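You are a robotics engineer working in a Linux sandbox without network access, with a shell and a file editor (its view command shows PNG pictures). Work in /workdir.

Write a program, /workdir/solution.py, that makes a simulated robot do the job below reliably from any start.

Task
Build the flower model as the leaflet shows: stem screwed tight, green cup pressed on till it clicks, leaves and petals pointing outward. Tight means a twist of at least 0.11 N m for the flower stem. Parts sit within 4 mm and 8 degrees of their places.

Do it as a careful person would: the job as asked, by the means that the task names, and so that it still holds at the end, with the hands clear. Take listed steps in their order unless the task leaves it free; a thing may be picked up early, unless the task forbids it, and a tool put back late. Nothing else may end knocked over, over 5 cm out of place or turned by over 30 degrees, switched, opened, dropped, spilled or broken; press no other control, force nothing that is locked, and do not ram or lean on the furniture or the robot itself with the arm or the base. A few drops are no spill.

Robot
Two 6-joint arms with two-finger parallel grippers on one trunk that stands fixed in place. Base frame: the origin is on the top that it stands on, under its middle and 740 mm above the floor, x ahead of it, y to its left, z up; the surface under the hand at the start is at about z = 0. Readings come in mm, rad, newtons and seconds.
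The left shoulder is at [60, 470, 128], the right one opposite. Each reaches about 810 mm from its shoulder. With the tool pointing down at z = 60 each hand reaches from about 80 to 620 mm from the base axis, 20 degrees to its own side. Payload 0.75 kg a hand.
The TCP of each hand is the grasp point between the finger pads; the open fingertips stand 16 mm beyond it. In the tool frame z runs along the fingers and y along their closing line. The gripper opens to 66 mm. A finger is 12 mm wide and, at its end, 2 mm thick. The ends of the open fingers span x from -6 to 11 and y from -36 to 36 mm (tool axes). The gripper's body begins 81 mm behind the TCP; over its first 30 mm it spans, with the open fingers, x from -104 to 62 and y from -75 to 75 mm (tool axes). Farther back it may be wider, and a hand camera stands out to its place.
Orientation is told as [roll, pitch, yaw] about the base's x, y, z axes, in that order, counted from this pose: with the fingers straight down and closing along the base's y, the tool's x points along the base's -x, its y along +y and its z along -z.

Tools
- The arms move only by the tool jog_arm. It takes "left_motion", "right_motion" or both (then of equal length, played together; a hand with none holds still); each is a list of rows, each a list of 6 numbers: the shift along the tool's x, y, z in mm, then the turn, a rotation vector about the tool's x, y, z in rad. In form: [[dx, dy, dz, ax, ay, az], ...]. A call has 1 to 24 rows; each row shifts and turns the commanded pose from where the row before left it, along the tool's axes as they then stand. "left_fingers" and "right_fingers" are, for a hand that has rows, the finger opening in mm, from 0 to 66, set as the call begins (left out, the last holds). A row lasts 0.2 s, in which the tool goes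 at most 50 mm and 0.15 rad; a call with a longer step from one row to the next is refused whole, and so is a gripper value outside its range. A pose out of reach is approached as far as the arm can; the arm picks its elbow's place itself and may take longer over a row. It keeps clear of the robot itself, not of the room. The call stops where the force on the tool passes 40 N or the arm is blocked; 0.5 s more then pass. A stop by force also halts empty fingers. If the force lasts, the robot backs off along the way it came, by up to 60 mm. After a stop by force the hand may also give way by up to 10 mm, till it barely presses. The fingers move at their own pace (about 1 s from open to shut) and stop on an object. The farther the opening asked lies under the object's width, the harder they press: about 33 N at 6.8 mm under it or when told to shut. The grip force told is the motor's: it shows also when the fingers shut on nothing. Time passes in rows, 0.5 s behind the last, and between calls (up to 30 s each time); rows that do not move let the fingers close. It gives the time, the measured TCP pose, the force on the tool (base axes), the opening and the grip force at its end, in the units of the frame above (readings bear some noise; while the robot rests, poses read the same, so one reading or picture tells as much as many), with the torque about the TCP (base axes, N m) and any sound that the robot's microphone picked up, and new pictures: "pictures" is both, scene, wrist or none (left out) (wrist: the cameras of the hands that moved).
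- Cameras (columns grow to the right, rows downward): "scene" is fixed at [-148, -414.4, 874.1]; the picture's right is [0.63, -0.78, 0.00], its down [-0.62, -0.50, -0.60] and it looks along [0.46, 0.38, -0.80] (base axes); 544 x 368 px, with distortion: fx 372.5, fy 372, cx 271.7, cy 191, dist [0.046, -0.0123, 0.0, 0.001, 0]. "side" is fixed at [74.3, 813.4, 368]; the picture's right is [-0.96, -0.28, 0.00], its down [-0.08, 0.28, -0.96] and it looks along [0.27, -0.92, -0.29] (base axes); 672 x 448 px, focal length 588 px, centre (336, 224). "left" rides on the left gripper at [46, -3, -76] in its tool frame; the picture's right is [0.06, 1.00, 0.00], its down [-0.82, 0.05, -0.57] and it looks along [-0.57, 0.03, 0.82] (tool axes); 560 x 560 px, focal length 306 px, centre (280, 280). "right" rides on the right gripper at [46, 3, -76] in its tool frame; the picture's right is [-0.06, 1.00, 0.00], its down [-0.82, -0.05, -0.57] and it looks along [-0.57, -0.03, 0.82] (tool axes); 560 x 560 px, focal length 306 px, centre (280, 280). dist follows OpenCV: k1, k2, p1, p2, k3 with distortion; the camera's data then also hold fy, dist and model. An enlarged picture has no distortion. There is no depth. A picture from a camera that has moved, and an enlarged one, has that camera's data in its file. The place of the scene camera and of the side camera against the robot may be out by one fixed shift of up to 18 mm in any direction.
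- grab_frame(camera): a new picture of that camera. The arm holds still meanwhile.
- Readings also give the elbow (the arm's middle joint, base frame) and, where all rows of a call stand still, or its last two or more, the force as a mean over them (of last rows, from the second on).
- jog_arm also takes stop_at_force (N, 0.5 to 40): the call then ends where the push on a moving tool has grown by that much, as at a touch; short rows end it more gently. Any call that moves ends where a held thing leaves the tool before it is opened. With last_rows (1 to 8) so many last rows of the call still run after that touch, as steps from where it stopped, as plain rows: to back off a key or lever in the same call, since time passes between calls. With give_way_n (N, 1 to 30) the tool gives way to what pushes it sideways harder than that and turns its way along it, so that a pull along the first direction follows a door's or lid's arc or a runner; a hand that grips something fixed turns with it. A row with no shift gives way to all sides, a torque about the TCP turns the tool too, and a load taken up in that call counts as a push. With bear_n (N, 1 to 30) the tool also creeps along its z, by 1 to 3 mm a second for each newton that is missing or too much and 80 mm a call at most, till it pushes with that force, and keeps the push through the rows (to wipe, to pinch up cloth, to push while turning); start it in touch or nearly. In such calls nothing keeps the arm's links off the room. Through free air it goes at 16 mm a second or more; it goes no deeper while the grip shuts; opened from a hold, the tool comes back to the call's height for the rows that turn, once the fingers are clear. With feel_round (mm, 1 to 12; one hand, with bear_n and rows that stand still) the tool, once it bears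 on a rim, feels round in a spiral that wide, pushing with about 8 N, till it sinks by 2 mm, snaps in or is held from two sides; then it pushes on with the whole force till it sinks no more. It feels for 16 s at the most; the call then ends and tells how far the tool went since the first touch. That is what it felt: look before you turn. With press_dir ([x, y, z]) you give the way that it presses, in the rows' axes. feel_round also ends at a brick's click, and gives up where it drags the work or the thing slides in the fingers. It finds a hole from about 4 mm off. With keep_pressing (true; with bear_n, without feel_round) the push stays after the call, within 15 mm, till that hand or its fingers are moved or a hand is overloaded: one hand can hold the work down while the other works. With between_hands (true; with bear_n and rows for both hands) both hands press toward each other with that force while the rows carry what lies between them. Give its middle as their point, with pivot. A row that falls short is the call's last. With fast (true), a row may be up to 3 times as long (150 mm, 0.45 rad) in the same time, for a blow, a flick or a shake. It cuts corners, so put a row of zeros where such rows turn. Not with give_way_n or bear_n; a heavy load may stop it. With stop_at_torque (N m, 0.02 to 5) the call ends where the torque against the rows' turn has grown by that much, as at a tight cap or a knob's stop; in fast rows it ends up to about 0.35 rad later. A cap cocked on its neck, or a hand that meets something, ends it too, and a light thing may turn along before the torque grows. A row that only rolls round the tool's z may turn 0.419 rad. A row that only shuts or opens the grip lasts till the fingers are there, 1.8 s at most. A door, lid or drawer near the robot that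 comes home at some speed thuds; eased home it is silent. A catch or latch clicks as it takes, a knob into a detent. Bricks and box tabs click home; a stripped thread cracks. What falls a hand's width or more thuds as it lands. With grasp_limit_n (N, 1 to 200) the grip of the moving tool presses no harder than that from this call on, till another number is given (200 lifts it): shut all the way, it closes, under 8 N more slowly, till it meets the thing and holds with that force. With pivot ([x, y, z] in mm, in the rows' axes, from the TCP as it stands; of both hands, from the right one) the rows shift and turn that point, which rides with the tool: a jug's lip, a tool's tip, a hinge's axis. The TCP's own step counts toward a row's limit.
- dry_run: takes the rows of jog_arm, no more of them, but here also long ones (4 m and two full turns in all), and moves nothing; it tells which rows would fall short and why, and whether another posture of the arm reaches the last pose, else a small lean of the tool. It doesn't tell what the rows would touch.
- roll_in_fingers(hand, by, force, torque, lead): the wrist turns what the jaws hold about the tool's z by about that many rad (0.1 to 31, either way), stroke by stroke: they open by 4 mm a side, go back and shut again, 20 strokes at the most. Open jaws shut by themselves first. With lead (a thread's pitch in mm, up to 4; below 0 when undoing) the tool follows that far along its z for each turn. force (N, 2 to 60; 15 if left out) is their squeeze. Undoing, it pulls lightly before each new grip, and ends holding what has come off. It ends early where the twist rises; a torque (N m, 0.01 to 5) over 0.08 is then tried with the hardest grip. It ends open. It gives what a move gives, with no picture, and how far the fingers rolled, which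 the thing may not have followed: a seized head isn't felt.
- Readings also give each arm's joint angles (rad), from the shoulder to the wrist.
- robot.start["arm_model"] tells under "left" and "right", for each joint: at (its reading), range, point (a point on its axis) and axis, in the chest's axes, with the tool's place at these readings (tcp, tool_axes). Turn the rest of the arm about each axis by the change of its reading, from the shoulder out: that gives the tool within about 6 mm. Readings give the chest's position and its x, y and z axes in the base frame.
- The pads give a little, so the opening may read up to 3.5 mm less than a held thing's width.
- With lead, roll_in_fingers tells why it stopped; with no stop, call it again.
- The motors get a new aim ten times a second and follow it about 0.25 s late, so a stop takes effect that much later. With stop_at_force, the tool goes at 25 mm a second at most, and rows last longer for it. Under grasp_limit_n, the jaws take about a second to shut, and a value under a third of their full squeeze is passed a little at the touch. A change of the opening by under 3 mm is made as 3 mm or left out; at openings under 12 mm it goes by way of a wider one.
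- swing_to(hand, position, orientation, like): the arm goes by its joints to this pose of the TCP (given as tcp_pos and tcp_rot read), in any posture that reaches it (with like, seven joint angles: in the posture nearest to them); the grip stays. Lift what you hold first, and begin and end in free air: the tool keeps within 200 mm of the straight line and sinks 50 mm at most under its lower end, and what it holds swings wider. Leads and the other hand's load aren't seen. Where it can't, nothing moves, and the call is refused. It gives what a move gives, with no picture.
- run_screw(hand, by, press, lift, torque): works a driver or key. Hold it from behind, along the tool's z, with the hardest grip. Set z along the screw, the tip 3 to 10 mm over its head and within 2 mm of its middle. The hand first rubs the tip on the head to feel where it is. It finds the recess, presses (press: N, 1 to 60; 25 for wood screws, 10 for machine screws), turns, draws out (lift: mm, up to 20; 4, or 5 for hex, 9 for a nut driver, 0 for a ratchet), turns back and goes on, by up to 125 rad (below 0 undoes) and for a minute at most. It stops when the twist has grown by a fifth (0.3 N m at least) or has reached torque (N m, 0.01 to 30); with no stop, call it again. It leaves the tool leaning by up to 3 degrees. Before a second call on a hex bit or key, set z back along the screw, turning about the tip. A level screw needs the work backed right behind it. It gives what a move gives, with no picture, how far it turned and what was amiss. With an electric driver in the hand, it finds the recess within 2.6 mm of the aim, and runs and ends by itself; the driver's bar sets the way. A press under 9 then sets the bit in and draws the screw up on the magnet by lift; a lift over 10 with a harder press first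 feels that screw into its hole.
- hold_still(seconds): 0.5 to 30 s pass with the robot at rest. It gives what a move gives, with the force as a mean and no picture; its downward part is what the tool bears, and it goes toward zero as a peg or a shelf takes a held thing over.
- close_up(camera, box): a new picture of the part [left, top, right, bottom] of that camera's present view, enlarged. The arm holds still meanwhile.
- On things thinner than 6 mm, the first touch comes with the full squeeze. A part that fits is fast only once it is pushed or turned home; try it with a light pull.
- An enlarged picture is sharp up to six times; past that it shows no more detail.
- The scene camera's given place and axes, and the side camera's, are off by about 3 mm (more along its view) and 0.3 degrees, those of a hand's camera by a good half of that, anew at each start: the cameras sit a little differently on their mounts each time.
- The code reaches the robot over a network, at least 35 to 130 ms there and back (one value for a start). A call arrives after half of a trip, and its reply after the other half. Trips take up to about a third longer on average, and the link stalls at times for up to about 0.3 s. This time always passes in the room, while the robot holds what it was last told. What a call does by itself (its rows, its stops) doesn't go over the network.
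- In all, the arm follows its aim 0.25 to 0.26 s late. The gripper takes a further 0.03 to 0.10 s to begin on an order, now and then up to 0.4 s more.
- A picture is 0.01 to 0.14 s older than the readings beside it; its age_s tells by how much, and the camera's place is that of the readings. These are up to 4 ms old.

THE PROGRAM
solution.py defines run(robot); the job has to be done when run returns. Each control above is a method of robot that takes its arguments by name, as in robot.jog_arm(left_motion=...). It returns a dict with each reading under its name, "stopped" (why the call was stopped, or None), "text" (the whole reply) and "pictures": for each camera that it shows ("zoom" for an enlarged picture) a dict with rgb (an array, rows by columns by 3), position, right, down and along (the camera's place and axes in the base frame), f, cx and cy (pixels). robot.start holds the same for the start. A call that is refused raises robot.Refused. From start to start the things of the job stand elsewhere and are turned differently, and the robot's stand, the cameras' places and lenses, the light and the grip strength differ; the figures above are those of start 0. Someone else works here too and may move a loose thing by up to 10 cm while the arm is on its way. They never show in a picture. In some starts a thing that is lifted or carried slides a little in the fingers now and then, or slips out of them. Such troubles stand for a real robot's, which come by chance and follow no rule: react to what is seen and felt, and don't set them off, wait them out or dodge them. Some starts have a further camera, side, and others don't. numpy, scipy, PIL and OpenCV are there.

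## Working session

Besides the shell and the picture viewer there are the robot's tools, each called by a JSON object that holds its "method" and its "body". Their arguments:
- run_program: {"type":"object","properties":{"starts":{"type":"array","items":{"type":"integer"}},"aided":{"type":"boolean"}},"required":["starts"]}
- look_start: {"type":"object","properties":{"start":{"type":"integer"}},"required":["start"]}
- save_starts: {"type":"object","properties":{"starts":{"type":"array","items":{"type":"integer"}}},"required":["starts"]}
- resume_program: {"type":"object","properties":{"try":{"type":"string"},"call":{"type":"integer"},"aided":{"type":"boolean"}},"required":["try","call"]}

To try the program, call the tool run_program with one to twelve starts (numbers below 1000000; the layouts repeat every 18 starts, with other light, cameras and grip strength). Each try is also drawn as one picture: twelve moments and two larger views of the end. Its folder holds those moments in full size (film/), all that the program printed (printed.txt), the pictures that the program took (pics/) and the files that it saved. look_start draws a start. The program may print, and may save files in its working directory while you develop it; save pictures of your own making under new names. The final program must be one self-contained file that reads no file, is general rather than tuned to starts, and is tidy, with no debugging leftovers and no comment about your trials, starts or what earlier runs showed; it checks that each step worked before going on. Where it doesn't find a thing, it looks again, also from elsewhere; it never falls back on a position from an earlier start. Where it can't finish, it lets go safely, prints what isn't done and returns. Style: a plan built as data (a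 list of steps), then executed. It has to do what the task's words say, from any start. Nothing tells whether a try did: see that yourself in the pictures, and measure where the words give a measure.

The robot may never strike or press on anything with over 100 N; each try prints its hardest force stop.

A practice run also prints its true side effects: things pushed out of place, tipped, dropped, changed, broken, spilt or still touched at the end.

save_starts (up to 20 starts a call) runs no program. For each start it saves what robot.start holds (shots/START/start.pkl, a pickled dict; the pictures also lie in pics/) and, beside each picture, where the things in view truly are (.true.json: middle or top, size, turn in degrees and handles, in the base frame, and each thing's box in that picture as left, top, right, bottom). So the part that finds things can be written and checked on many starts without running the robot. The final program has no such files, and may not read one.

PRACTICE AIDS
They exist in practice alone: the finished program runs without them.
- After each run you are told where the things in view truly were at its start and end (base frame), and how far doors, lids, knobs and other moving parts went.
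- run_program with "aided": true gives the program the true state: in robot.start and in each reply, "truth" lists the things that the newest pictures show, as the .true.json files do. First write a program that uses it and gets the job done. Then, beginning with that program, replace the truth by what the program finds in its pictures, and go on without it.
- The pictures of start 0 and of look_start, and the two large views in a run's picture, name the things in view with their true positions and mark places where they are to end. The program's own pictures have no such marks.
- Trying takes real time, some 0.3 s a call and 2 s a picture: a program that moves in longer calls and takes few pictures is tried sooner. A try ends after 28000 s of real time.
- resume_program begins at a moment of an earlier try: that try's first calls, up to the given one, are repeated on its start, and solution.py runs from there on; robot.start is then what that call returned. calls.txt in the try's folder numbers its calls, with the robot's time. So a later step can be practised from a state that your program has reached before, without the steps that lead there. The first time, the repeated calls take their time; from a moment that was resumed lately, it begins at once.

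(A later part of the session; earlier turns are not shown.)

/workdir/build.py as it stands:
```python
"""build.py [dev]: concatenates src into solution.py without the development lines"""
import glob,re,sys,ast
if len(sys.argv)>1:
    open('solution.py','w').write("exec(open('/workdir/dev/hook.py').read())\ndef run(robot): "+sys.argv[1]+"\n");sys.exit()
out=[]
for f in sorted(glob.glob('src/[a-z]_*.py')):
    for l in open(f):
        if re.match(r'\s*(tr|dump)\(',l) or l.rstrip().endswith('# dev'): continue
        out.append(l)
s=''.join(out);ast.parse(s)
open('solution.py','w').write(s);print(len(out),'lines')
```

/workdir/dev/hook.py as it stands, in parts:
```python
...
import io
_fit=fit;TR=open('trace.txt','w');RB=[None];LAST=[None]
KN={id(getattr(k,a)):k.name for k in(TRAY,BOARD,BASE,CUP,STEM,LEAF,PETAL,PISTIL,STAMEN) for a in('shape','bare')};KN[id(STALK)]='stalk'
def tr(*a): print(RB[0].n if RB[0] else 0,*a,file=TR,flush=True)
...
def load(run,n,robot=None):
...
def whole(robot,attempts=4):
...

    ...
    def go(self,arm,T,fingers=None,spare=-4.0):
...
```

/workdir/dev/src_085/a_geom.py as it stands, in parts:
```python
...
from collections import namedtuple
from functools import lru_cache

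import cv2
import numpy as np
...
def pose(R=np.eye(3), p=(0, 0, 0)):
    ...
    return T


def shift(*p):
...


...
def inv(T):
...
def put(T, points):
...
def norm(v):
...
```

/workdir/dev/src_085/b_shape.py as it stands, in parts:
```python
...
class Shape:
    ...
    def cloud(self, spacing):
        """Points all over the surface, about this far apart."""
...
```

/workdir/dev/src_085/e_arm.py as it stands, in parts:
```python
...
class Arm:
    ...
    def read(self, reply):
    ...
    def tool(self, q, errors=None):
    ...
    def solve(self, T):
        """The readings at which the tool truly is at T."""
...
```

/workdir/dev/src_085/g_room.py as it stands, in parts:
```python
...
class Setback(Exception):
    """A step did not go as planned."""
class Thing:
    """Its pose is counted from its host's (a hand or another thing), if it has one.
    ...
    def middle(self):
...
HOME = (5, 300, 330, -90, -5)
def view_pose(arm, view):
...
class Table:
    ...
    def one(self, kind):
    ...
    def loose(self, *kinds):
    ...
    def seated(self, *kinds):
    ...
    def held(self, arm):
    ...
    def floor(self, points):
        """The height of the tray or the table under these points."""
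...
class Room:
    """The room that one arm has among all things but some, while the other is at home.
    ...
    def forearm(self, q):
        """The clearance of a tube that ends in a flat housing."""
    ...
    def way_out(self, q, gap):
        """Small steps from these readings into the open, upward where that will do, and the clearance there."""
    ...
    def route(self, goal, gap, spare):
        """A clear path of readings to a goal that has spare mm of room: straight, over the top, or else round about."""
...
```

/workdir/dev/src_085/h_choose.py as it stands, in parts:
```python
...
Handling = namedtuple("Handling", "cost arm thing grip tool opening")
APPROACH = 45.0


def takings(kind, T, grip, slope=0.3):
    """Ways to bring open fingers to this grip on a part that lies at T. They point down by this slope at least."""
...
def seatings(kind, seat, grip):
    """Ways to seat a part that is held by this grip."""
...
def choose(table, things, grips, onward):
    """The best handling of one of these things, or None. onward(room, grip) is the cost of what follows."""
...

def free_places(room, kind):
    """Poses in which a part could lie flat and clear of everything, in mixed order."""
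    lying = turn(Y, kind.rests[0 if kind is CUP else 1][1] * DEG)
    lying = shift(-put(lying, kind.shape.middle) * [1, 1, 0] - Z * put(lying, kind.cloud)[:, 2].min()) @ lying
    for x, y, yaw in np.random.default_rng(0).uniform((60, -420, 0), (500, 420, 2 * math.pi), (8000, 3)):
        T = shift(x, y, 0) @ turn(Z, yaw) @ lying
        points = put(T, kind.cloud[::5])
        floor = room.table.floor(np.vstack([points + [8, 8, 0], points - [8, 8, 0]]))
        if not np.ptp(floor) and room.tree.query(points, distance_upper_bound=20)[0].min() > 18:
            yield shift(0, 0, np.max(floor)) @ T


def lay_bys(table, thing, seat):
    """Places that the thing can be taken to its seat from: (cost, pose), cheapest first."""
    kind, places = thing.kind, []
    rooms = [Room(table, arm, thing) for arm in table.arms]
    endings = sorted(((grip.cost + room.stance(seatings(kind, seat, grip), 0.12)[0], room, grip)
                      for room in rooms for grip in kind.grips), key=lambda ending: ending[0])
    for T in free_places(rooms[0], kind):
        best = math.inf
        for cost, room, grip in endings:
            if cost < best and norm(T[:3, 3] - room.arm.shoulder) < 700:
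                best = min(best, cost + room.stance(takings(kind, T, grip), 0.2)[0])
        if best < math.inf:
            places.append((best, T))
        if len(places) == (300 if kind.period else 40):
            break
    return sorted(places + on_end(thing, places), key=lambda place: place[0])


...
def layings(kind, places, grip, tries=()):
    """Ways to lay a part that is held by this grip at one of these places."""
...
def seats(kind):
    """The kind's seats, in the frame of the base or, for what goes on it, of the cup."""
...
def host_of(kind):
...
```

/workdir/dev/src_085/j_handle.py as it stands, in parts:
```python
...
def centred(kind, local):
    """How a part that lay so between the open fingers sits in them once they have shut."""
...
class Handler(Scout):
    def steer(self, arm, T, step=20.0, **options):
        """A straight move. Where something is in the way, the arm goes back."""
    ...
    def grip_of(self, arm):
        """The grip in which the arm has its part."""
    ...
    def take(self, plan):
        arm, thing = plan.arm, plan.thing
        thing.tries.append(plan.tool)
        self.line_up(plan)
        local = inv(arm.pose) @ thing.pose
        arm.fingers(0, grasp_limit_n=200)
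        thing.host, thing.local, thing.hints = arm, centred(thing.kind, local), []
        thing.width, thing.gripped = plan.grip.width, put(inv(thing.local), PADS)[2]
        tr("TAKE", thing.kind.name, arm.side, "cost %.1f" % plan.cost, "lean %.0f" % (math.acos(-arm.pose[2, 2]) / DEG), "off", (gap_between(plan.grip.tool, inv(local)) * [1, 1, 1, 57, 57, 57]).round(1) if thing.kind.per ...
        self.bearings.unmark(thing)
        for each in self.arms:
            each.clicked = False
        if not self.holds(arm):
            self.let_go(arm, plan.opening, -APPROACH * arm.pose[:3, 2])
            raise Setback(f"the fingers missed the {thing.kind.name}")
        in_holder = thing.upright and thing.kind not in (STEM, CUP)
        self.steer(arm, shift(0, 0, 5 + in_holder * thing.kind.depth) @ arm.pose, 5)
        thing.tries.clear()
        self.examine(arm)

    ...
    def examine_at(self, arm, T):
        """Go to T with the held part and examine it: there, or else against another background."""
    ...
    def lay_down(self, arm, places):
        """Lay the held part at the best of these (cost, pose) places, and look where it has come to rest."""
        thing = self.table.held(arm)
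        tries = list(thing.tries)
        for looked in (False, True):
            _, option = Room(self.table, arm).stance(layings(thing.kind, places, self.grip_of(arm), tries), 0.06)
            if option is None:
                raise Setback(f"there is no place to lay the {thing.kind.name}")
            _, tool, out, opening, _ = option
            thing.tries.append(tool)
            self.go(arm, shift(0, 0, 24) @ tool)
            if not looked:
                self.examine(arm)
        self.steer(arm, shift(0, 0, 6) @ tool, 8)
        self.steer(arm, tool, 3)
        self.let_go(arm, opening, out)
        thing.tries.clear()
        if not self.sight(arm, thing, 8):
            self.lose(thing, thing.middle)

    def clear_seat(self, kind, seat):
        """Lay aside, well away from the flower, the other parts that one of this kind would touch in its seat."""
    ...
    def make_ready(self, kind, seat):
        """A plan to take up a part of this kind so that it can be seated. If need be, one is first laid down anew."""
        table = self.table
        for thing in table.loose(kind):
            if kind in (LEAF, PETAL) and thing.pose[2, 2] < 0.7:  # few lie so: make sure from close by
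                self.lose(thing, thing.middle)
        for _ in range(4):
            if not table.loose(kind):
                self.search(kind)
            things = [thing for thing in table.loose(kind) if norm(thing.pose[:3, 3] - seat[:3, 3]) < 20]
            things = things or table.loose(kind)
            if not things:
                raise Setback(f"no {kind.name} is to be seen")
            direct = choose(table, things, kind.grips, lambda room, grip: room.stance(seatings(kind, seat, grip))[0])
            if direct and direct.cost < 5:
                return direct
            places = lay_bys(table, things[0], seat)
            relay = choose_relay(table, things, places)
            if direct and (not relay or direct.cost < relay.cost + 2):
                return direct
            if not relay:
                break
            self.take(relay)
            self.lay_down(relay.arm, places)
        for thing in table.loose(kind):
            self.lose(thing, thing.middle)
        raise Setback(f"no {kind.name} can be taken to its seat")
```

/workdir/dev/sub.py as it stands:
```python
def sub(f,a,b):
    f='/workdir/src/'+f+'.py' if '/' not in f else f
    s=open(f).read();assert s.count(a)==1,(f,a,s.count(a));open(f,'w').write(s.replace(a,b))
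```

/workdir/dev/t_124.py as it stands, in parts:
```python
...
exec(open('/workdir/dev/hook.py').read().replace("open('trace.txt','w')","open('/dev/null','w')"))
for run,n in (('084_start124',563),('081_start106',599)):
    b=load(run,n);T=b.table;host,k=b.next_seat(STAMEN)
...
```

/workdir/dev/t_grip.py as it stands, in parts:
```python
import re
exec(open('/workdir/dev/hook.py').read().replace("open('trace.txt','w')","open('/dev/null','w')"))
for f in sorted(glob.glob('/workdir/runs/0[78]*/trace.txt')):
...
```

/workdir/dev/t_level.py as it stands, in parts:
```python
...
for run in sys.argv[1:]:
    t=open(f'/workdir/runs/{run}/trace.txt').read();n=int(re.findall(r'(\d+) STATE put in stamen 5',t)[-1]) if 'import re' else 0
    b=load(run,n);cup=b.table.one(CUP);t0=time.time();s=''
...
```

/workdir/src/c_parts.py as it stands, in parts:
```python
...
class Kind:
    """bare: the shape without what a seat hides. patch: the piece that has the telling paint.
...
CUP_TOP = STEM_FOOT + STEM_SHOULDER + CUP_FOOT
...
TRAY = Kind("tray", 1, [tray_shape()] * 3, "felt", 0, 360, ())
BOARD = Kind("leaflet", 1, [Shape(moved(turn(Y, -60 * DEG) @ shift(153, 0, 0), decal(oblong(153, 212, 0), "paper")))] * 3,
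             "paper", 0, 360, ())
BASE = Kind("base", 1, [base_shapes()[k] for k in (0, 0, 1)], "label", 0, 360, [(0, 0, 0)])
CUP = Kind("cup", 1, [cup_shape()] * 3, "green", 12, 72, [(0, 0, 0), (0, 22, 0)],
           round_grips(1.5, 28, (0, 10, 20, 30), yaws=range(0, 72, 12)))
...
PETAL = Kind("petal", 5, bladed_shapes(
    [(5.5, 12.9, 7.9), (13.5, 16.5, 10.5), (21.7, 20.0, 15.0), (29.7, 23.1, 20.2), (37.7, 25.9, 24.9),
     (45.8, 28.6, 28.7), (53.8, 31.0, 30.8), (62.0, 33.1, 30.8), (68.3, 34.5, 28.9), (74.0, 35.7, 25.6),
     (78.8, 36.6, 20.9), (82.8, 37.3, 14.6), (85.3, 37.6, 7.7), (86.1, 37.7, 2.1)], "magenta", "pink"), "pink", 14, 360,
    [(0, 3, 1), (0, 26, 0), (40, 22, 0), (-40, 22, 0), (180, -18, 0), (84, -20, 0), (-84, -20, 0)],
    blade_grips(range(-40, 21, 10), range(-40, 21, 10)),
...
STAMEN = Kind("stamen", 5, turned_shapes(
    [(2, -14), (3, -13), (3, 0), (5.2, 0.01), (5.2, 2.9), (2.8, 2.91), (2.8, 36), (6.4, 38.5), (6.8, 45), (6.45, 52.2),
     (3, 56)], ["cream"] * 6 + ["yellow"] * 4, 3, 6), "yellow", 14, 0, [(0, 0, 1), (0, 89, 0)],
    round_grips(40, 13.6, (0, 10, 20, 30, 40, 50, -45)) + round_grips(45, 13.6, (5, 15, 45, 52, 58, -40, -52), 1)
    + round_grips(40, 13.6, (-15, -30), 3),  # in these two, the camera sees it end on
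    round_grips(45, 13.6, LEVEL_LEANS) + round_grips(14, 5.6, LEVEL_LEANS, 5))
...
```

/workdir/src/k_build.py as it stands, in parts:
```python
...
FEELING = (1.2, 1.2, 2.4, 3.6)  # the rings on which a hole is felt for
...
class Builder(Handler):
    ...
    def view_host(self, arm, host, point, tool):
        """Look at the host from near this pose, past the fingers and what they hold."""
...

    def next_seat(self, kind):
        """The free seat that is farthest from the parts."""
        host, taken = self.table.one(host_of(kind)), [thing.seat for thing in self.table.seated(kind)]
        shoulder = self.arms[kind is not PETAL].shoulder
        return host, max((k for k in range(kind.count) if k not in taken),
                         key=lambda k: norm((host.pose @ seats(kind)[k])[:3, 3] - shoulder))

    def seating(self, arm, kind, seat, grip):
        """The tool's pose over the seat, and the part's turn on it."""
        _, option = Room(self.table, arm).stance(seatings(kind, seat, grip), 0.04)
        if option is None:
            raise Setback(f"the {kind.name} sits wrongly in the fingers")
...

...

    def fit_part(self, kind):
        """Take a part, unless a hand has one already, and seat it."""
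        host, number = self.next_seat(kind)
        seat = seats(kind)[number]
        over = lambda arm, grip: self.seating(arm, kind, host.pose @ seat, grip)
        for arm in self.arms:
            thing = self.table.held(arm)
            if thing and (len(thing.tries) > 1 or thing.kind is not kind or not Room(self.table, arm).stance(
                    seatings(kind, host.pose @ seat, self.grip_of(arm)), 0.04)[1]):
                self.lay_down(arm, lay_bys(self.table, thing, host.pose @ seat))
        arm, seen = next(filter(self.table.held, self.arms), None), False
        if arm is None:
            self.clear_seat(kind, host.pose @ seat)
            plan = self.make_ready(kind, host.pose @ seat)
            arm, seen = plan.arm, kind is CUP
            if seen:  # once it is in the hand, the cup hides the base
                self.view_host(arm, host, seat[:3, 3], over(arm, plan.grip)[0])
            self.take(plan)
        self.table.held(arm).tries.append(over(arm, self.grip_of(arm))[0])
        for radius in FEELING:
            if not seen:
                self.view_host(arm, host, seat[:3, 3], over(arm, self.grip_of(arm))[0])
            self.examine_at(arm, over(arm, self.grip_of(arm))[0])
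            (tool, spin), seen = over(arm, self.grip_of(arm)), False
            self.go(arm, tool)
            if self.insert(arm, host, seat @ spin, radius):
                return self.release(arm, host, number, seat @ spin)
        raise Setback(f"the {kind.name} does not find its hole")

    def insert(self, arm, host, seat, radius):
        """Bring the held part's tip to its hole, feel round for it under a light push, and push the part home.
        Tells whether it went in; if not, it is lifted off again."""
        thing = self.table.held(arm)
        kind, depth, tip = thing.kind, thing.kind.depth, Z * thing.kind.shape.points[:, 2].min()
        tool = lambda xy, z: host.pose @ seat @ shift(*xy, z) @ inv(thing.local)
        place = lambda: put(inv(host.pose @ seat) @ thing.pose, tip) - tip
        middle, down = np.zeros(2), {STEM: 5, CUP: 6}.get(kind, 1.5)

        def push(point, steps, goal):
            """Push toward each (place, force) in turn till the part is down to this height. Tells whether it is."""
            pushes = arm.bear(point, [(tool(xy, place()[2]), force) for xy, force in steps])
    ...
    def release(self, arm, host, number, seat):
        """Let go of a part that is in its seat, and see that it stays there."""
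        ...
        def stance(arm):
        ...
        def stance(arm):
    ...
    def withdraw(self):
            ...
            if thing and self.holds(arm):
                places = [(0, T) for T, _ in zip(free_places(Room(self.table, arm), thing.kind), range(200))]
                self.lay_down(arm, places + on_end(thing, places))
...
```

```bash
cd /workdir && cat > dev/t_124b.py <<'E'
import re,time
exec(open('/workdir/dev/hook.py').read().replace("open('trace.txt','w')","open('/dev/null','w')"))
b=load('084_start124',563);T=b.table;host,k=b.next_seat(STAMEN);seat=host.pose@seats(STAMEN)[k];things=T.loose(STAMEN)
L,R=b.arms
for a in b.arms: a.q=a.solve(view_pose(a,HOME));a.gap=40
lean=lambda g:round(math.degrees(math.atan2(-inv(g.tool)[0,2],-inv(g.tool)[2,2])))
for th in things:
    room=Room(T,L,th)
    for g in STAMEN.all_grips:
        c,o=room.stance(takings(STAMEN,th.pose,g))
        if o:
            t=time.time();A=o[1]@shift(0,0,-APPROACH);full=Room(T,L);q=L.solve(A)
            there=full.whole(q,o[3]);wo=full.way_out(q,o[3])
            try: r=len(full.route(q,o[3],-4))
            except Setback as e: r=str(e)
            print(th.middle.round(),lean(g),round(c,1),'q',q.round(2),'there %.1f fore %.1f out %.1f'%(there,full.forearm(q),wo[1]),r,'%.0fs'%(time.time()-t))
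t=time.time();places=lay_bys(T,things[0],seat);print(len(places),time.time()-t)
print([(round(float(c),1),P[:2,3].round().tolist()) for c,P in places[:300:15]])
room=Room(T,R)
for g in STAMEN.all_grips:
    t=time.time();c,o=room.stance(layings(STAMEN,places,g))
    tk=min(Room(T,R,th).stance(takings(STAMEN,th.pose,g))[0] for th in things)
    if o: print(lean(g),'grip %.1f take %.1f lay %.1f'%(g.cost,tk,c),'placecost %.1f'%o[0],o[1][:3,3].round(),'%.1fs'%(time.time()-t))
E
python3 dev/t_124b.py
```

```text
[ 253. -142.   46.] -45 18.7 q [-1.55  1.08  0.58  0.75  1.31  1.71] there 1.0 fore 1.0 out 7.9 there is no clear way for the arm 5s
[ 253. -142.   46.] 45 5.9 q [-1.54  1.08  0.54  0.74  1.33 -1.4 ] there 3.6 fore 4.6 out 3.6 there is no clear way for the arm 5s
[ 253. -142.   46.] -52 8.3 q [-1.54  0.86  1.06  0.96  0.94  1.61] there 2.0 fore 2.0 out 7.2 there is no clear way for the arm 5s
[ 252. -185.   45.] 50 12.0 q [-1.5   0.94  0.88  0.84  0.85 -1.28] there 3.7 fore 20.2 out 13.8 14 2s
[ 252. -185.   45.] -45 17.8 q [-1.49  0.96  0.81  0.69  0.91  1.99] there 0.6 fore 23.2 out 14.4 14 3s
[ 252. -185.   45.] 52 6.7 q [-1.51  0.93  0.92  0.9   0.83 -1.33] there 3.3 fore 16.6 out 5.1 there is no clear way for the arm 5s
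[ 252. -185.   45.] 58 16.3 q [-1.53  0.92  1.01  1.11  0.8  -1.55] there 8.5 fore 8.5 out 27.8 24 1s
[ 252. -185.   45.] -52 5.1 q [-1.52  0.92  0.94  0.91  0.82  1.78] there 7.6 fore 13.9 out 18.5 14 2s
160 14.640213966369629
[(2.8, [145.0, 291.0]), (2.9, [57.0, 156.0]), (13.5, [52.0, 182.0]), (22.8, [110.0, 255.0]), (23.8, [93.0, 45.0]), (24.8, [127.0, 154.0]), (26.5, [68.0, 277.0]), (26.9, [104.0, 56.0]), (28.5, [99.0, 213.0]), (35.6, [68.0, 115.0]), (39.6, [129.0, 158.0])]
10 grip 0.1 take 0.0 lay 27.6 placecost 22.8 [ 44. 201.  40.] 0.1s
30 grip 0.7 take 0.0 lay 28.6 placecost 24.8 [ 50. 207.  49.] 0.1s
40 grip 1.3 take 0.1 lay 33.9 placecost 26.9 [ 70. 162.  65.] 0.2s
50 grip 2.0 take 0.1 lay 40.6 placecost 38.2 [ 99. 272.  56.] 0.2s
5 grip 1.0 take 0.0 lay 25.8 placecost 22.8 [ 42. 199.  43.] 0.2s
15 grip 1.2 take 0.0 lay 57.5 placecost 34.2 [104. 250.  41.] 0.2s
45 grip 2.7 take 0.1 lay 38.4 placecost 26.9 [ 72. 162.  70.] 0.2s
52 grip 3.2 take 0.1 lay 34.7 placecost 26.8 [ 55. 213.  59.] 0.2s
-52 grip 3.5 take 0.0 lay 89.5 placecost 86.0 [81.  4. 66.] 0.2s
70 grip 4.0 take 0.3 lay 67.5 placecost 28.5 [115. 235.  68.] 0.3s
85 grip 5.9 take inf lay 41.3 placecost 22.9 [112. 203.  49.] 0.2s
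100 grip 8.2 take inf lay 37.8 placecost 34.4 [118.  16.  61.] 0.2s
-70 grip 4.3 take 0.6 lay 66.8 placecost 28.6 [95. 24. 63.] 0.3s
-85 grip 6.2 take inf lay 28.7 placecost 27.9 [102.  46.  59.] 0.2s
70 grip 9.0 take 0.6 lay 57.7 placecost 28.6 [90. 15. 40.] 0.3s
85 grip 10.9 take inf lay 34.8 placecost 28.6 [90. 12. 38.] 0.2s
-70 grip 9.3 take inf lay 30.0 placecost 28.6 [89. 10. 36.] 0.3s
```

```bash
cd /workdir && grep -n -A14 "def cloud" src/b_shape.py; cat > dev/t_124c.py <<'E'
import re,time
exec(open('/workdir/dev/hook.py').read().replace("open('trace.txt','w')","open('/dev/null','w')"))
b=load('084_start124',563);T=b.table
print(TRAY.cloud.shape,np.unique(TRAY.cloud[:,2].round(),return_counts=True),T.one(TRAY).pose[:3,3])
P=np.array([U[:3,3] for U,_ in zip(free_places(Room(T,b.arms[0]),STAMEN),range(2000))])
print(len(P),np.histogram(P[:,0],np.arange(0,600,50))[0])
E
python3 dev/t_124c.py; grep -h "lay\|TAKE" runs/08[45]*/trace.txt | awk '{print $3,$4,$6}' | awk '$3>4' | head -30
```

```text
96:    def cloud(self, spacing):
97-        """Points all over the surface, about this far apart."""
98-        spots = []
99-        for a, b, c in self.points[self.faces]:
100-            n = int(max(norm(b - a), norm(c - a), norm(c - b)) / spacing) + 1
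101-            i, j = np.triu_indices(n + 1)
102-            spots.append(a + np.outer(i / n, b - a) + np.outer(1 - j / n, c - a))
103-        spots = np.vstack(spots)
104-        return spots[np.unique(np.round(spots / spacing), axis=0, return_index=True)[1]]
105-
106-    def facing(self, T):
107-        """Which faces look toward a camera in whose frame the shape stands at T."""
108-        return self.normals @ inv(T)[:3, 3] > self.levels
109-
110-    def outline_edges(self, T):
(3651, 3) (array([-8., -7., -6., -5., -4., -3., -2., -1., -0.,  6.,  7.,  8.,  9., 10., 11., 12., 13., 14., 15.]), array([1586,   22,  159,   22,   22,   24,   22,   22, 1631,    2,    2,   13,    2,   15,   11,    2,    2,    2,   90])) [345.86  21.9    5.51]
1394 [ 21 491 608 126  24  19  27  26  16  28   8]
leaf right 6.8
petal left 4.5
leaf right 4.5
leaf right 9.8
leaf right 7.2
pistil right 7.3
stamen right 18.1
stamen left 4.2
petal left 5.5
stamen left 10.2
leaf right 6.0
petal left 4.3
petal left 4.8
pistil right 7.0
pistil right 9.8
stamen right 5.2
leaf right 4.6
leaf right 5.8
pistil right 7.3
stamen left 5.9
```

```bash
cd /workdir && cp -r src dev/src_090 && python3 - <<'E'
exec(open('dev/sub.py').read())
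sub('h_choose','''def free_places(room, kind):
    """Poses in which a part could lie flat and clear of everything, in mixed order."""
''','''def free_places(table, thing):
    """Poses in which a part could lie flat and clear of everything, on the tray or beside it, in mixed order."""
    kind, holders = thing.kind, TRAY.cloud[TRAY.cloud[:, 2] > 1]
    tree = cKDTree(np.vstack([table.fixtures] + [put(other.pose, holders if other.kind is TRAY else other.kind.cloud)
                                                 for other in table.things if other.host not in table.arms]))
''')
sub('h_choose','''        floor = room.table.floor(np.vstack([points + [8, 8, 0], points - [8, 8, 0]]))
        if not np.ptp(floor) and room.tree.query(points, distance_upper_bound=20)[0].min() > 18:
            yield shift(0, 0, np.max(floor)) @ T
''','''        floor = table.floor(np.vstack([points + [15, 15, 0], points - [15, 15, 0]]))
        if not np.ptp(floor) and tree.query(points + Z * np.max(floor), distance_upper_bound=20)[0].min() > 18:
            yield shift(0, 0, np.max(floor)) @ T
''')
sub('h_choose','def free_places(table, thing):','def free_places(table, kind):')
sub('h_choose','    kind, holders = thing.kind, TRAY','    holders = TRAY')
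sub('h_choose','free_places(rooms[0], kind)','free_places(table, kind)')
sub('h_choose','(300 if kind.period else 40)','(300 if kind.period else 100)')
sub('k_build','free_places(Room(self.table, arm), thing.kind)','free_places(self.table, thing.kind)')
E
python3 - <<'E'
s=open('/workdir/dev/t_124b.py').read()
a=s.index('for th in things:');b=s.index('t=time.time();places')
open('/workdir/dev/t_124d.py','w').write(s[:a]+s[b:])
E
python3 dev/t_124d.py
```

```text
400 41.7281699180603
[(2.2, [282.0, 209.0]), (2.8, [150.0, 193.0]), (2.9, [426.0, 153.0]), (3.4, [146.0, 269.0]), (4.5, [86.0, 23.0]), (13.5, [52.0, 182.0]), (16.4, [460.0, -8.0]), (22.8, [116.0, 248.0]), (22.9, [255.0, 157.0]), (23.0, [135.0, 123.0]), (24.3, [315.0, 180.0]), (24.8, [147.0, 295.0]), (24.9, [123.0, 183.0]), (24.9, [223.0, 150.0]), (25.8, [114.0, 67.0]), (26.5, [464.0, 302.0]), (26.8, [222.0, 303.0]), (26.9, [51.0, 151.0]), (27.1, [469.0, 81.0]), (28.3, [478.0, 154.0])]
10 grip 0.1 take 0.0 lay 27.6 placecost 22.8 [ 44. 201.  40.] 0.2s
30 grip 0.7 take 0.0 lay 28.6 placecost 24.8 [ 50. 207.  49.] 0.3s
40 grip 1.3 take 0.1 lay 33.9 placecost 26.9 [ 70. 162.  65.] 0.4s
50 grip 2.0 take 0.1 lay 27.2 placecost 26.9 [423. -27.  73.] 0.3s
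-45 grip 2.0 take 0.0 lay 29.1 placecost 26.9 [424. -32.  72.] 0.3s
5 grip 1.0 take 0.0 lay 25.8 placecost 22.8 [ 42. 199.  43.] 0.2s
15 grip 1.2 take 0.0 lay 57.5 placecost 34.2 [104. 250.  41.] 0.2s
45 grip 2.7 take 0.1 lay 31.1 placecost 26.9 [423. -23.  78.] 0.3s
52 grip 3.2 take 0.1 lay 27.1 placecost 26.9 [424. -25.  78.] 0.2s
58 grip 3.7 take 0.2 lay 27.0 placecost 26.9 [424. -27.  77.] 0.2s
-40 grip 2.6 take 0.0 lay 37.7 placecost 37.6 [414. -63.  77.] 0.2s
-52 grip 3.5 take 0.0 lay 27.0 placecost 26.9 [424. -31.  75.] 0.2s
-30 grip 4.0 take 0.0 lay 39.3 placecost 38.5 [435. -74.  73.] 0.3s
70 grip 4.0 take 0.3 lay 25.0 placecost 24.9 [426. -14.  68.] 0.2s
85 grip 5.9 take inf lay 23.0 placecost 22.9 [427.  -5.  57.] 0.1s
100 grip 8.2 take inf lay 5.1 placecost 2.9 [425.   7.  31.] 0.1s
-70 grip 4.3 take 0.6 lay 25.0 placecost 24.9 [426. -20.  65.] 0.2s
-85 grip 6.2 take inf lay 23.1 placecost 22.9 [427. -11.  54.] 0.1s
-100 grip 8.5 take inf lay 4.8 placecost 2.9 [424.   1.  30.] 0.1s
70 grip 9.0 take 0.6 lay 25.0 placecost 24.9 [423. -36.  47.] 0.2s
85 grip 10.9 take inf lay 15.3 placecost 14.5 [433. -65.  30.] 0.1s
100 grip 13.2 take inf lay 4.6 placecost 2.9 [421. -23.  30.] 0.1s
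-70 grip 9.3 take inf lay 24.9 placecost 22.9 [424. -34.  40.] 0.2s
-85 grip 11.2 take inf lay 15.1 placecost 14.5 [434. -72.  30.] 0.1s
-100 grip 13.5 take inf lay 4.8 placecost 2.9 [420. -30.  29.] 0.1s
```

```bash
cd /workdir && ls runs/090_start142/pics | grep right.png | tail -8; python3 - <<'E'
import cv2,numpy as np,glob
fs=sorted(glob.glob('/workdir/runs/090_start142/pics/*_right.png'))[-4:]
ims=[cv2.resize(cv2.imread(f),(700,700)) for f in fs]
cv2.imwrite('/workdir/v/a.png',np.vstack([np.hstack(ims[:2]),np.hstack(ims[2:])]))
E
```

```text
623_right.png
625_right.png
627_right.png
629_right.png
643_right.png
645_right.png
647_right.png
649_right.png
```

View /workdir/v/a.png

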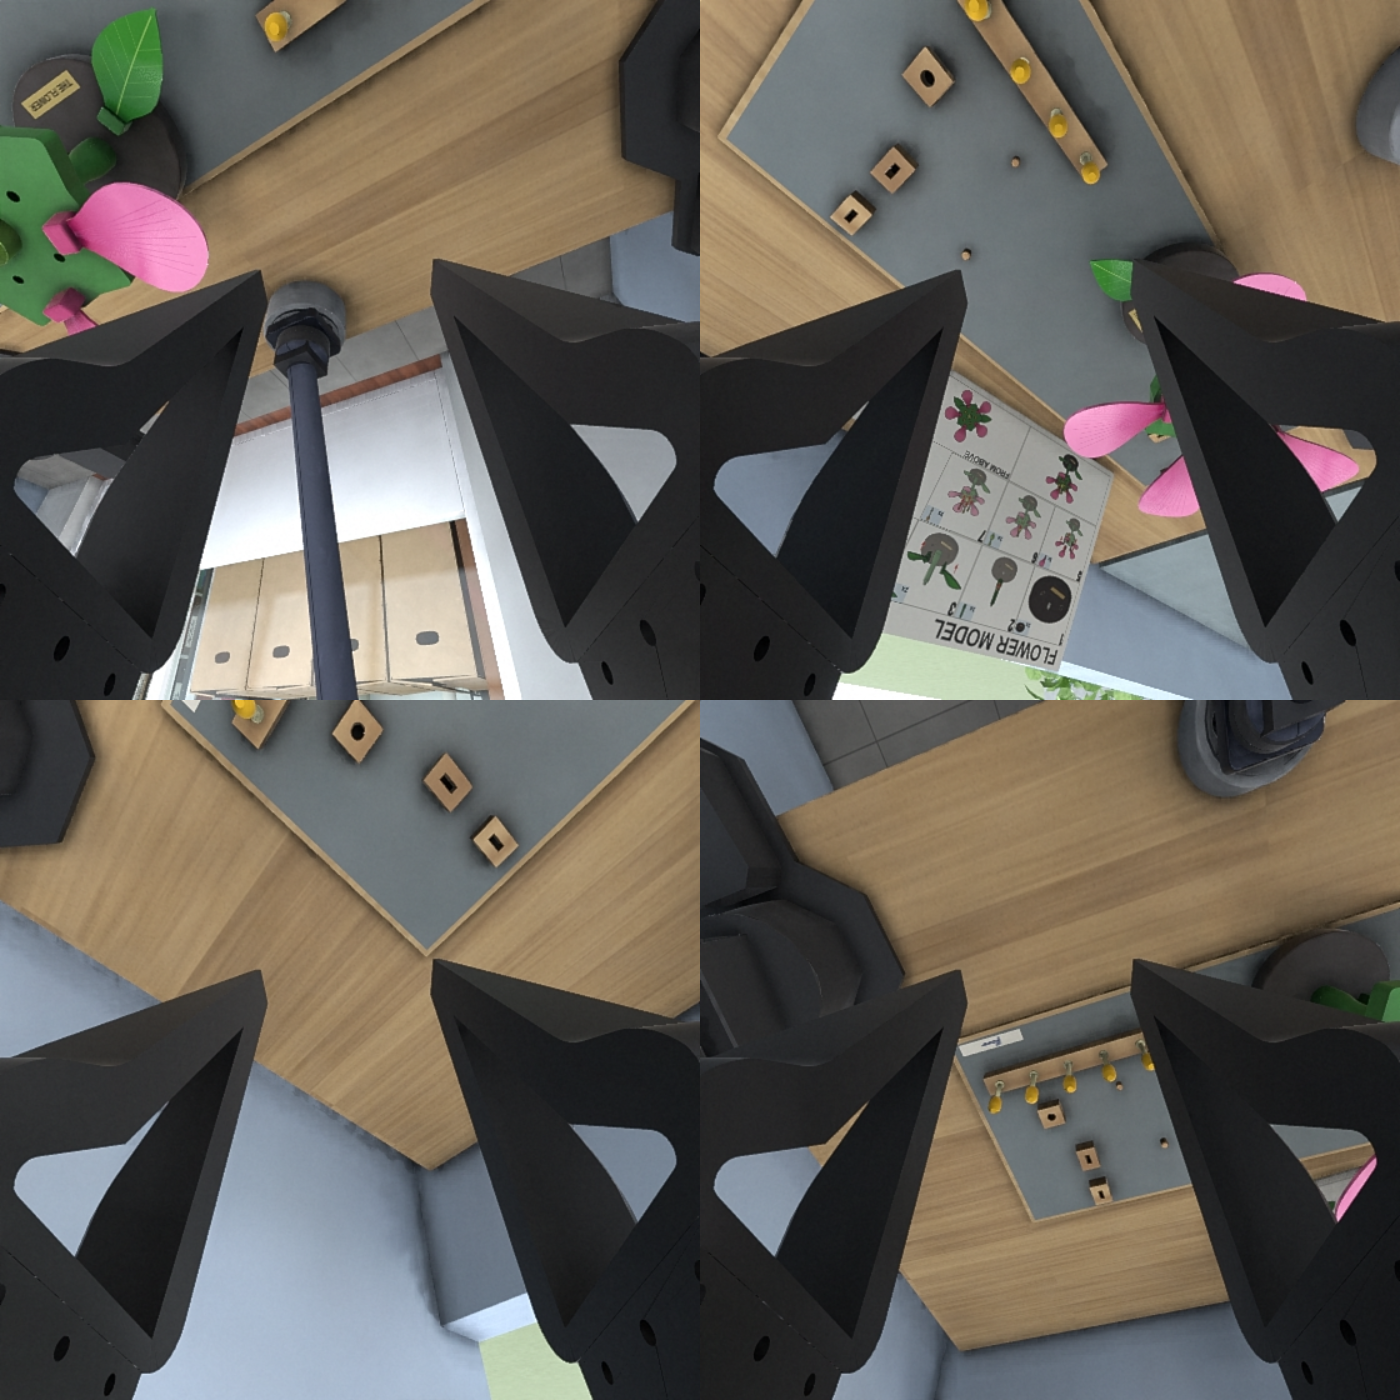

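```bash
cd /workdir && python3 - <<'E'
exec(open('dev/sub.py').read())
sub('h_choose','''    holders = TRAY.cloud[TRAY.cloud[:, 2] > 1]
''','')
sub('h_choose','holders if other.kind','HOLDERS if other.kind')
sub('c_parts','''BOARD = Kind(''','''HOLDERS = np.vstack([TRAY.cloud[TRAY.cloud[:, 2] > 1], [-41, -201, 6], [61, -166, 6]])  # with the tray's two pegs
BOARD = Kind(''')
sub('h_choose','''def free_places(''','''def choose_direct(table, things, kind, seat):
    """The best handling by which one of these things gets straight to this seat, or None."""
    return choose(table, things, kind.grips, lambda room, grip: room.stance(seatings(kind, seat, grip))[0])


def free_places(''')
sub('h_choose','APPROACH = 45.0\n','APPROACH = 45.0\nEASY = 5.0  # a handling that costs less is done without looking for a detour\n')
sub('j_handle','''            direct = choose(table, things, kind.grips, lambda room, grip: room.stance(seatings(kind, seat, grip))[0])
            if direct and direct.cost < 5:''','''            direct = choose_direct(table, things, kind, seat)
            if direct and direct.cost < EASY:''')
sub('j_handle','''        thing.host, thing.local, thing.hints = arm, centred(thing.kind, local), []''','''        thing.host, thing.local, thing.seat, thing.hints = arm, centred(thing.kind, local), None, []''')
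s=open('src/k_build.py').read()
a=s.index('    def next_seat(');b=s.index('    def seating(')
s=s[:a]+'''    def seat_pose(self, kind, number):
        return self.table.one(host_of(kind)).pose @ seats(kind)[number]

    def seats_left(self, kind):
        """The numbers of the free seat that is farthest from the parts and of all nearer seats, in that order."""
        shoulder, taken = self.arms[kind is not PETAL].shoulder, [thing.seat for thing in self.table.seated(kind)]
        order = sorted(range(kind.count), key=lambda k: -norm(self.seat_pose(kind, k)[:3, 3] - shoulder))
        return list(dropwhile(lambda k: k in taken, order))

'''+s[b:]
a=s.index('    def fit_part(');b=s.index('    def insert(')
s=s[:a]+'''    def fit_part(self, kind):
        """Take a part, unless a hand has one already, and seat it. Only a stamen may go to a nearer seat first."""
        table, numbers = self.table, self.seats_left(kind)[:None if kind is STAMEN else 1]
        seat, taken = self.seat_pose(kind, numbers[0]), [thing.seat for thing in table.seated(kind)]
        for arm in filter(table.held, self.arms):
            thing = table.held(arm)
            for number in numbers if thing.kind is kind and len(thing.tries) < 2 else ():
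                if number not in taken and Room(table, arm).stance(
                        seatings(kind, self.seat_pose(kind, number), self.grip_of(arm)), 0.04)[1]:
                    return self.seat_part(arm, number)
            self.lay_down(arm, lay_bys(table, thing, seat))
        self.clear_seat(kind, seat)
        plan, number = self.pass_on(kind, numbers) or (self.make_ready(kind, seat), numbers[0])
        if kind is CUP:  # once it is in the hand, the cup hides the base
            self.view_host(plan.arm, table.one(BASE), Z * CUP_TOP, self.seating(plan.arm, kind, seat, plan.grip)[0])
        self.take(plan)
        self.seat_part(plan.arm, number, seen=kind is CUP)

    def pass_on(self, kind, numbers):
        """A part that can hardly be taken straight to the first of these seats is stood in one of the others, for
        the other arm to take on. Gives the next move as a plan and a seat's number, or None."""
        def easy(things, number):
            plan = choose_direct(self.table, things, kind, self.seat_pose(kind, number))
            return (plan, number) if plan and plan.cost < EASY else None

        loose, (first, *others) = self.table.loose(kind), numbers
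        if not others or easy(loose, first):
            return None
        standing = {thing.seat: thing for thing in self.table.seated(kind) if thing.seat in others}
        moves = chain((easy([thing], first) for thing in standing.values()),
                      (easy([Thing(kind, self.seat_pose(kind, k))], first) and easy(loose, k)
                       for k in others if k not in standing))
        return next(filter(None, moves), None)

    def seat_part(self, arm, number, seen=False):
        """Put the held part into this seat. seen: its host has just been looked at."""
        thing = self.table.held(arm)
        kind = thing.kind
        host, seat = self.table.one(host_of(kind)), seats(kind)[number]
        over = lambda: self.seating(arm, kind, host.pose @ seat, self.grip_of(arm))
        thing.tries.append(over()[0])
        for radius in FEELING:
            if not seen:
                self.view_host(arm, host, seat[:3, 3], over()[0])
            self.examine_at(arm, over()[0])
            (tool, spin), seen = over(), False
            self.go(arm, tool)
            if self.insert(arm, host, seat @ spin, radius):
                return self.release(arm, host, number, seat @ spin)
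        raise Setback(f"the {kind.name} does not find its hole")

'''+s[b:]
open('src/k_build.py','w').write(s)
sub('a_geom','from functools import lru_cache\n','from functools import lru_cache\nfrom itertools import chain, dropwhile\n')
E
grep -n "next_seat" src/*.py dev/hook.py; cat dev/env.py | head -20; cat > dev/t_pass.py <<'E'
import re,time
exec(open('/workdir/dev/hook.py').read().replace("open('trace.txt','w')","open('/dev/null','w')"))
for run in sys.argv[1:]:
    t=open(f'/workdir/runs/{run}/trace.txt').read();n=int(re.findall(r'(\d+) STATE put in the pistil',t)[-1])
    b=load(run,n);T=b.table;s='';t0=time.time()
    for _ in range(9):
        if len(T.seated(STAMEN))==5: break
        nums=b.seats_left(STAMEN);m=b.pass_on(STAMEN,nums)
        p,k=m or (choose_direct(T,T.loose(STAMEN),STAMEN,b.seat_pose(STAMEN,nums[0])),nums[0])
        if p is None: s+=' NONE';break
        s+=f" {'*' if m else ''}{p.arm.side[0]}:{p.thing.seat if p.thing.seat is not None else ''}>{k}({p.cost:.1f})"
        p.thing.host,p.thing.local,p.thing.seat=T.one(CUP),seats(STAMEN)[k],k
    print(run,int(run.split('start')[1])%18,s,'%.0fs'%(time.time()-t0),flush=True)
E
nproc; (python3 dev/t_pass.py 084_start124 081_start106 084_start11{0,1,2,3} & python3 dev/t_pass.py 084_start11{4,5,6,7} 084_start126 081_start108 & python3 dev/t_pass.py 085_start13{0,1,2,3,4} & python3 dev/t_pass.py 085_start13{5,6,7,8,9}; wait)
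```

```text
"""development harness: loads src, wraps the robot with a log, saves overlays"""
import sys,glob,pickle,os,time,json
for _f in sorted(glob.glob('/workdir/src/[a-z]_*.py')): exec(compile(open(_f).read(),_f,'exec'))
np.set_printoptions(precision=2,suppress=True,linewidth=170)
class Logged:
    def __init__(s,robot,start=None):
        s.r=robot;s.start=start or robot.start;s.n=0;s.h='left';s.Refused=robot.Refused;s.f=open('calls.log','w')
    def __getattr__(s,name):
        def f(**kw):
            r=getattr(s.r,name)(**kw);s.n+=1
            short={k:(len(v) if 'motion' in k else v) for k,v in kw.items()}
            extra=[l for l in r['text'].split('\n') if not l.startswith(('left_','right_','chest','time','left joints','right joints'))]
            h='left' if 'left_motion' in kw or kw.get('hand')=='left' else 'right' if 'right_motion' in kw or 'hand' in kw else s.h;s.h=h
            s.f.write(f"{s.n} t={r.get('time')} {name} {short} "+(f"pos {r[h+'_tcp_pos']} F {r[h+'_ft_force']} M {r[h+'_moment']} gap {r[h+'_finger_gap']} {r[h+'_grasp_force']}" if h+'_tcp_pos' in r else '')+(f" | {' | '.join(extra)}" if name not in('close_up','grab_frame') else '')+'\n');s.f.flush()
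            return r
        return f
def overlay(p,items,name=None,scale=1):
    im=cv2.resize(np.clip(p.rgb,0,255).astype(np.uint8)[...,::-1].copy(),None,fx=scale,fy=scale,interpolation=cv2.INTER_CUBIC)
    for it in items:
        sh,T=it[:2]
2
085_start135 9  l:>0(0.6) l:>1(0.8) r:>4(2.1) r:>2(1.6) r:>3(0.9) 7s
085_start136 10  l:>0(2.3) l:>1(2.5) r:>4(1.1) r:>2(0.8) r:>3(0.3) 8s
085_start130 4  l:>0(3.6) r:>1(2.8) r:>4(0.9) r:>2(0.3) r:>3(0.2) 16s
084_start114 6  r:>0(2.1) r:>1(1.9) r:>4(1.0) r:>2(0.1) r:>3(0.1) 19s
084_start124 16  *r:>1(2.5) *l:1>0(0.1) r:>1(2.6) r:>4(1.6) r:>2(0.3) r:>3(0.3) 19s
085_start131 5  l:>0(2.3) r:>4(2.0) r:>1(2.1) r:>3(0.3) r:>2(0.3) 9s
085_start137 11  *r:>1(1.9) *l:1>0(0.1) r:>1(1.9) r:>4(0.9) r:>2(0.1) r:>3(0.1) 24s
084_start115 7  r:>0(1.1) r:>1(0.9) r:>4(0.2) r:>2(0.1) r:>3(0.8) 24s
081_start106 16  *r:>1(2.1) *l:1>0(0.0) r:>1(2.1) r:>4(1.9) r:>2(0.3) r:>3(0.3) 24s
085_start132 6  r:>0(2.7) r:>1(2.3) r:>4(1.0) r:>2(0.1) r:>3(0.1) 22s
084_start110 2  l:>0(1.5) l:>1(1.4) r:>4(1.8) r:>2(1.5) r:>3(0.9) 12s
084_start116 8  l:>0(4.2) r:>4(2.8) r:>1(1.0) r:>3(0.8) r:>2(0.3) 22s
084_start117 9  l:>0(0.9) l:>1(1.1) r:>4(2.4) l:>2(1.4) r:>3(1.0) 10s
085_start133 7  r:>0(1.9) r:>1(1.9) r:>4(0.2) r:>2(0.1) r:>3(0.8) 29s
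084_start111 3  r:>0(1.7) r:>1(1.2) r:>4(0.4) r:>2(0.1) r:>3(0.4) 24s
085_start138 12  r:>0(2.5) r:>1(2.5) r:>4(0.3) r:>2(0.3) r:>3(0.9) 44s
084_start126 0  l:>0(2.2) r:>4(1.7) r:>1(1.6) r:>3(0.3) r:>2(0.2) 9s
085_start134 8  l:>0(2.4) l:>4(2.3) r:>1(1.1) r:>3(0.8) r:>2(0.3) 9s
084_start112 4  r:>0(3.9) r:>1(2.5) r:>4(0.8) r:>2(0.3) r:>3(0.1) 12s
081_start108 0  l:>0(2.2) r:>4(2.4) r:>1(1.1) r:>3(0.3) r:>2(0.1) 7s
084_start113 5  l:>0(2.2) r:>4(1.7) r:>1(2.0) r:>3(0.3) r:>2(0.3) 4s
085_start139 13  *r:>4(2.4) *l:4>0(0.1) r:>4(2.4) r:>1(2.5) r:>3(0.4) r:>2(0.8) 20s
```

```bash
cd /workdir && python3 - <<'E'
exec(open('dev/sub.py').read())
sub('j_handle','''        self.steer(arm, shift(0, 0, 6) @ tool, 8)
''','''        tr("LAY", thing.kind.name, tool[:3, 3].round(), round(option[0], 1))
        self.steer(arm, shift(0, 0, 6) @ tool, 8)
''')
E
python3 build.py "whole(robot,8)"
```

```text
(no output)
```

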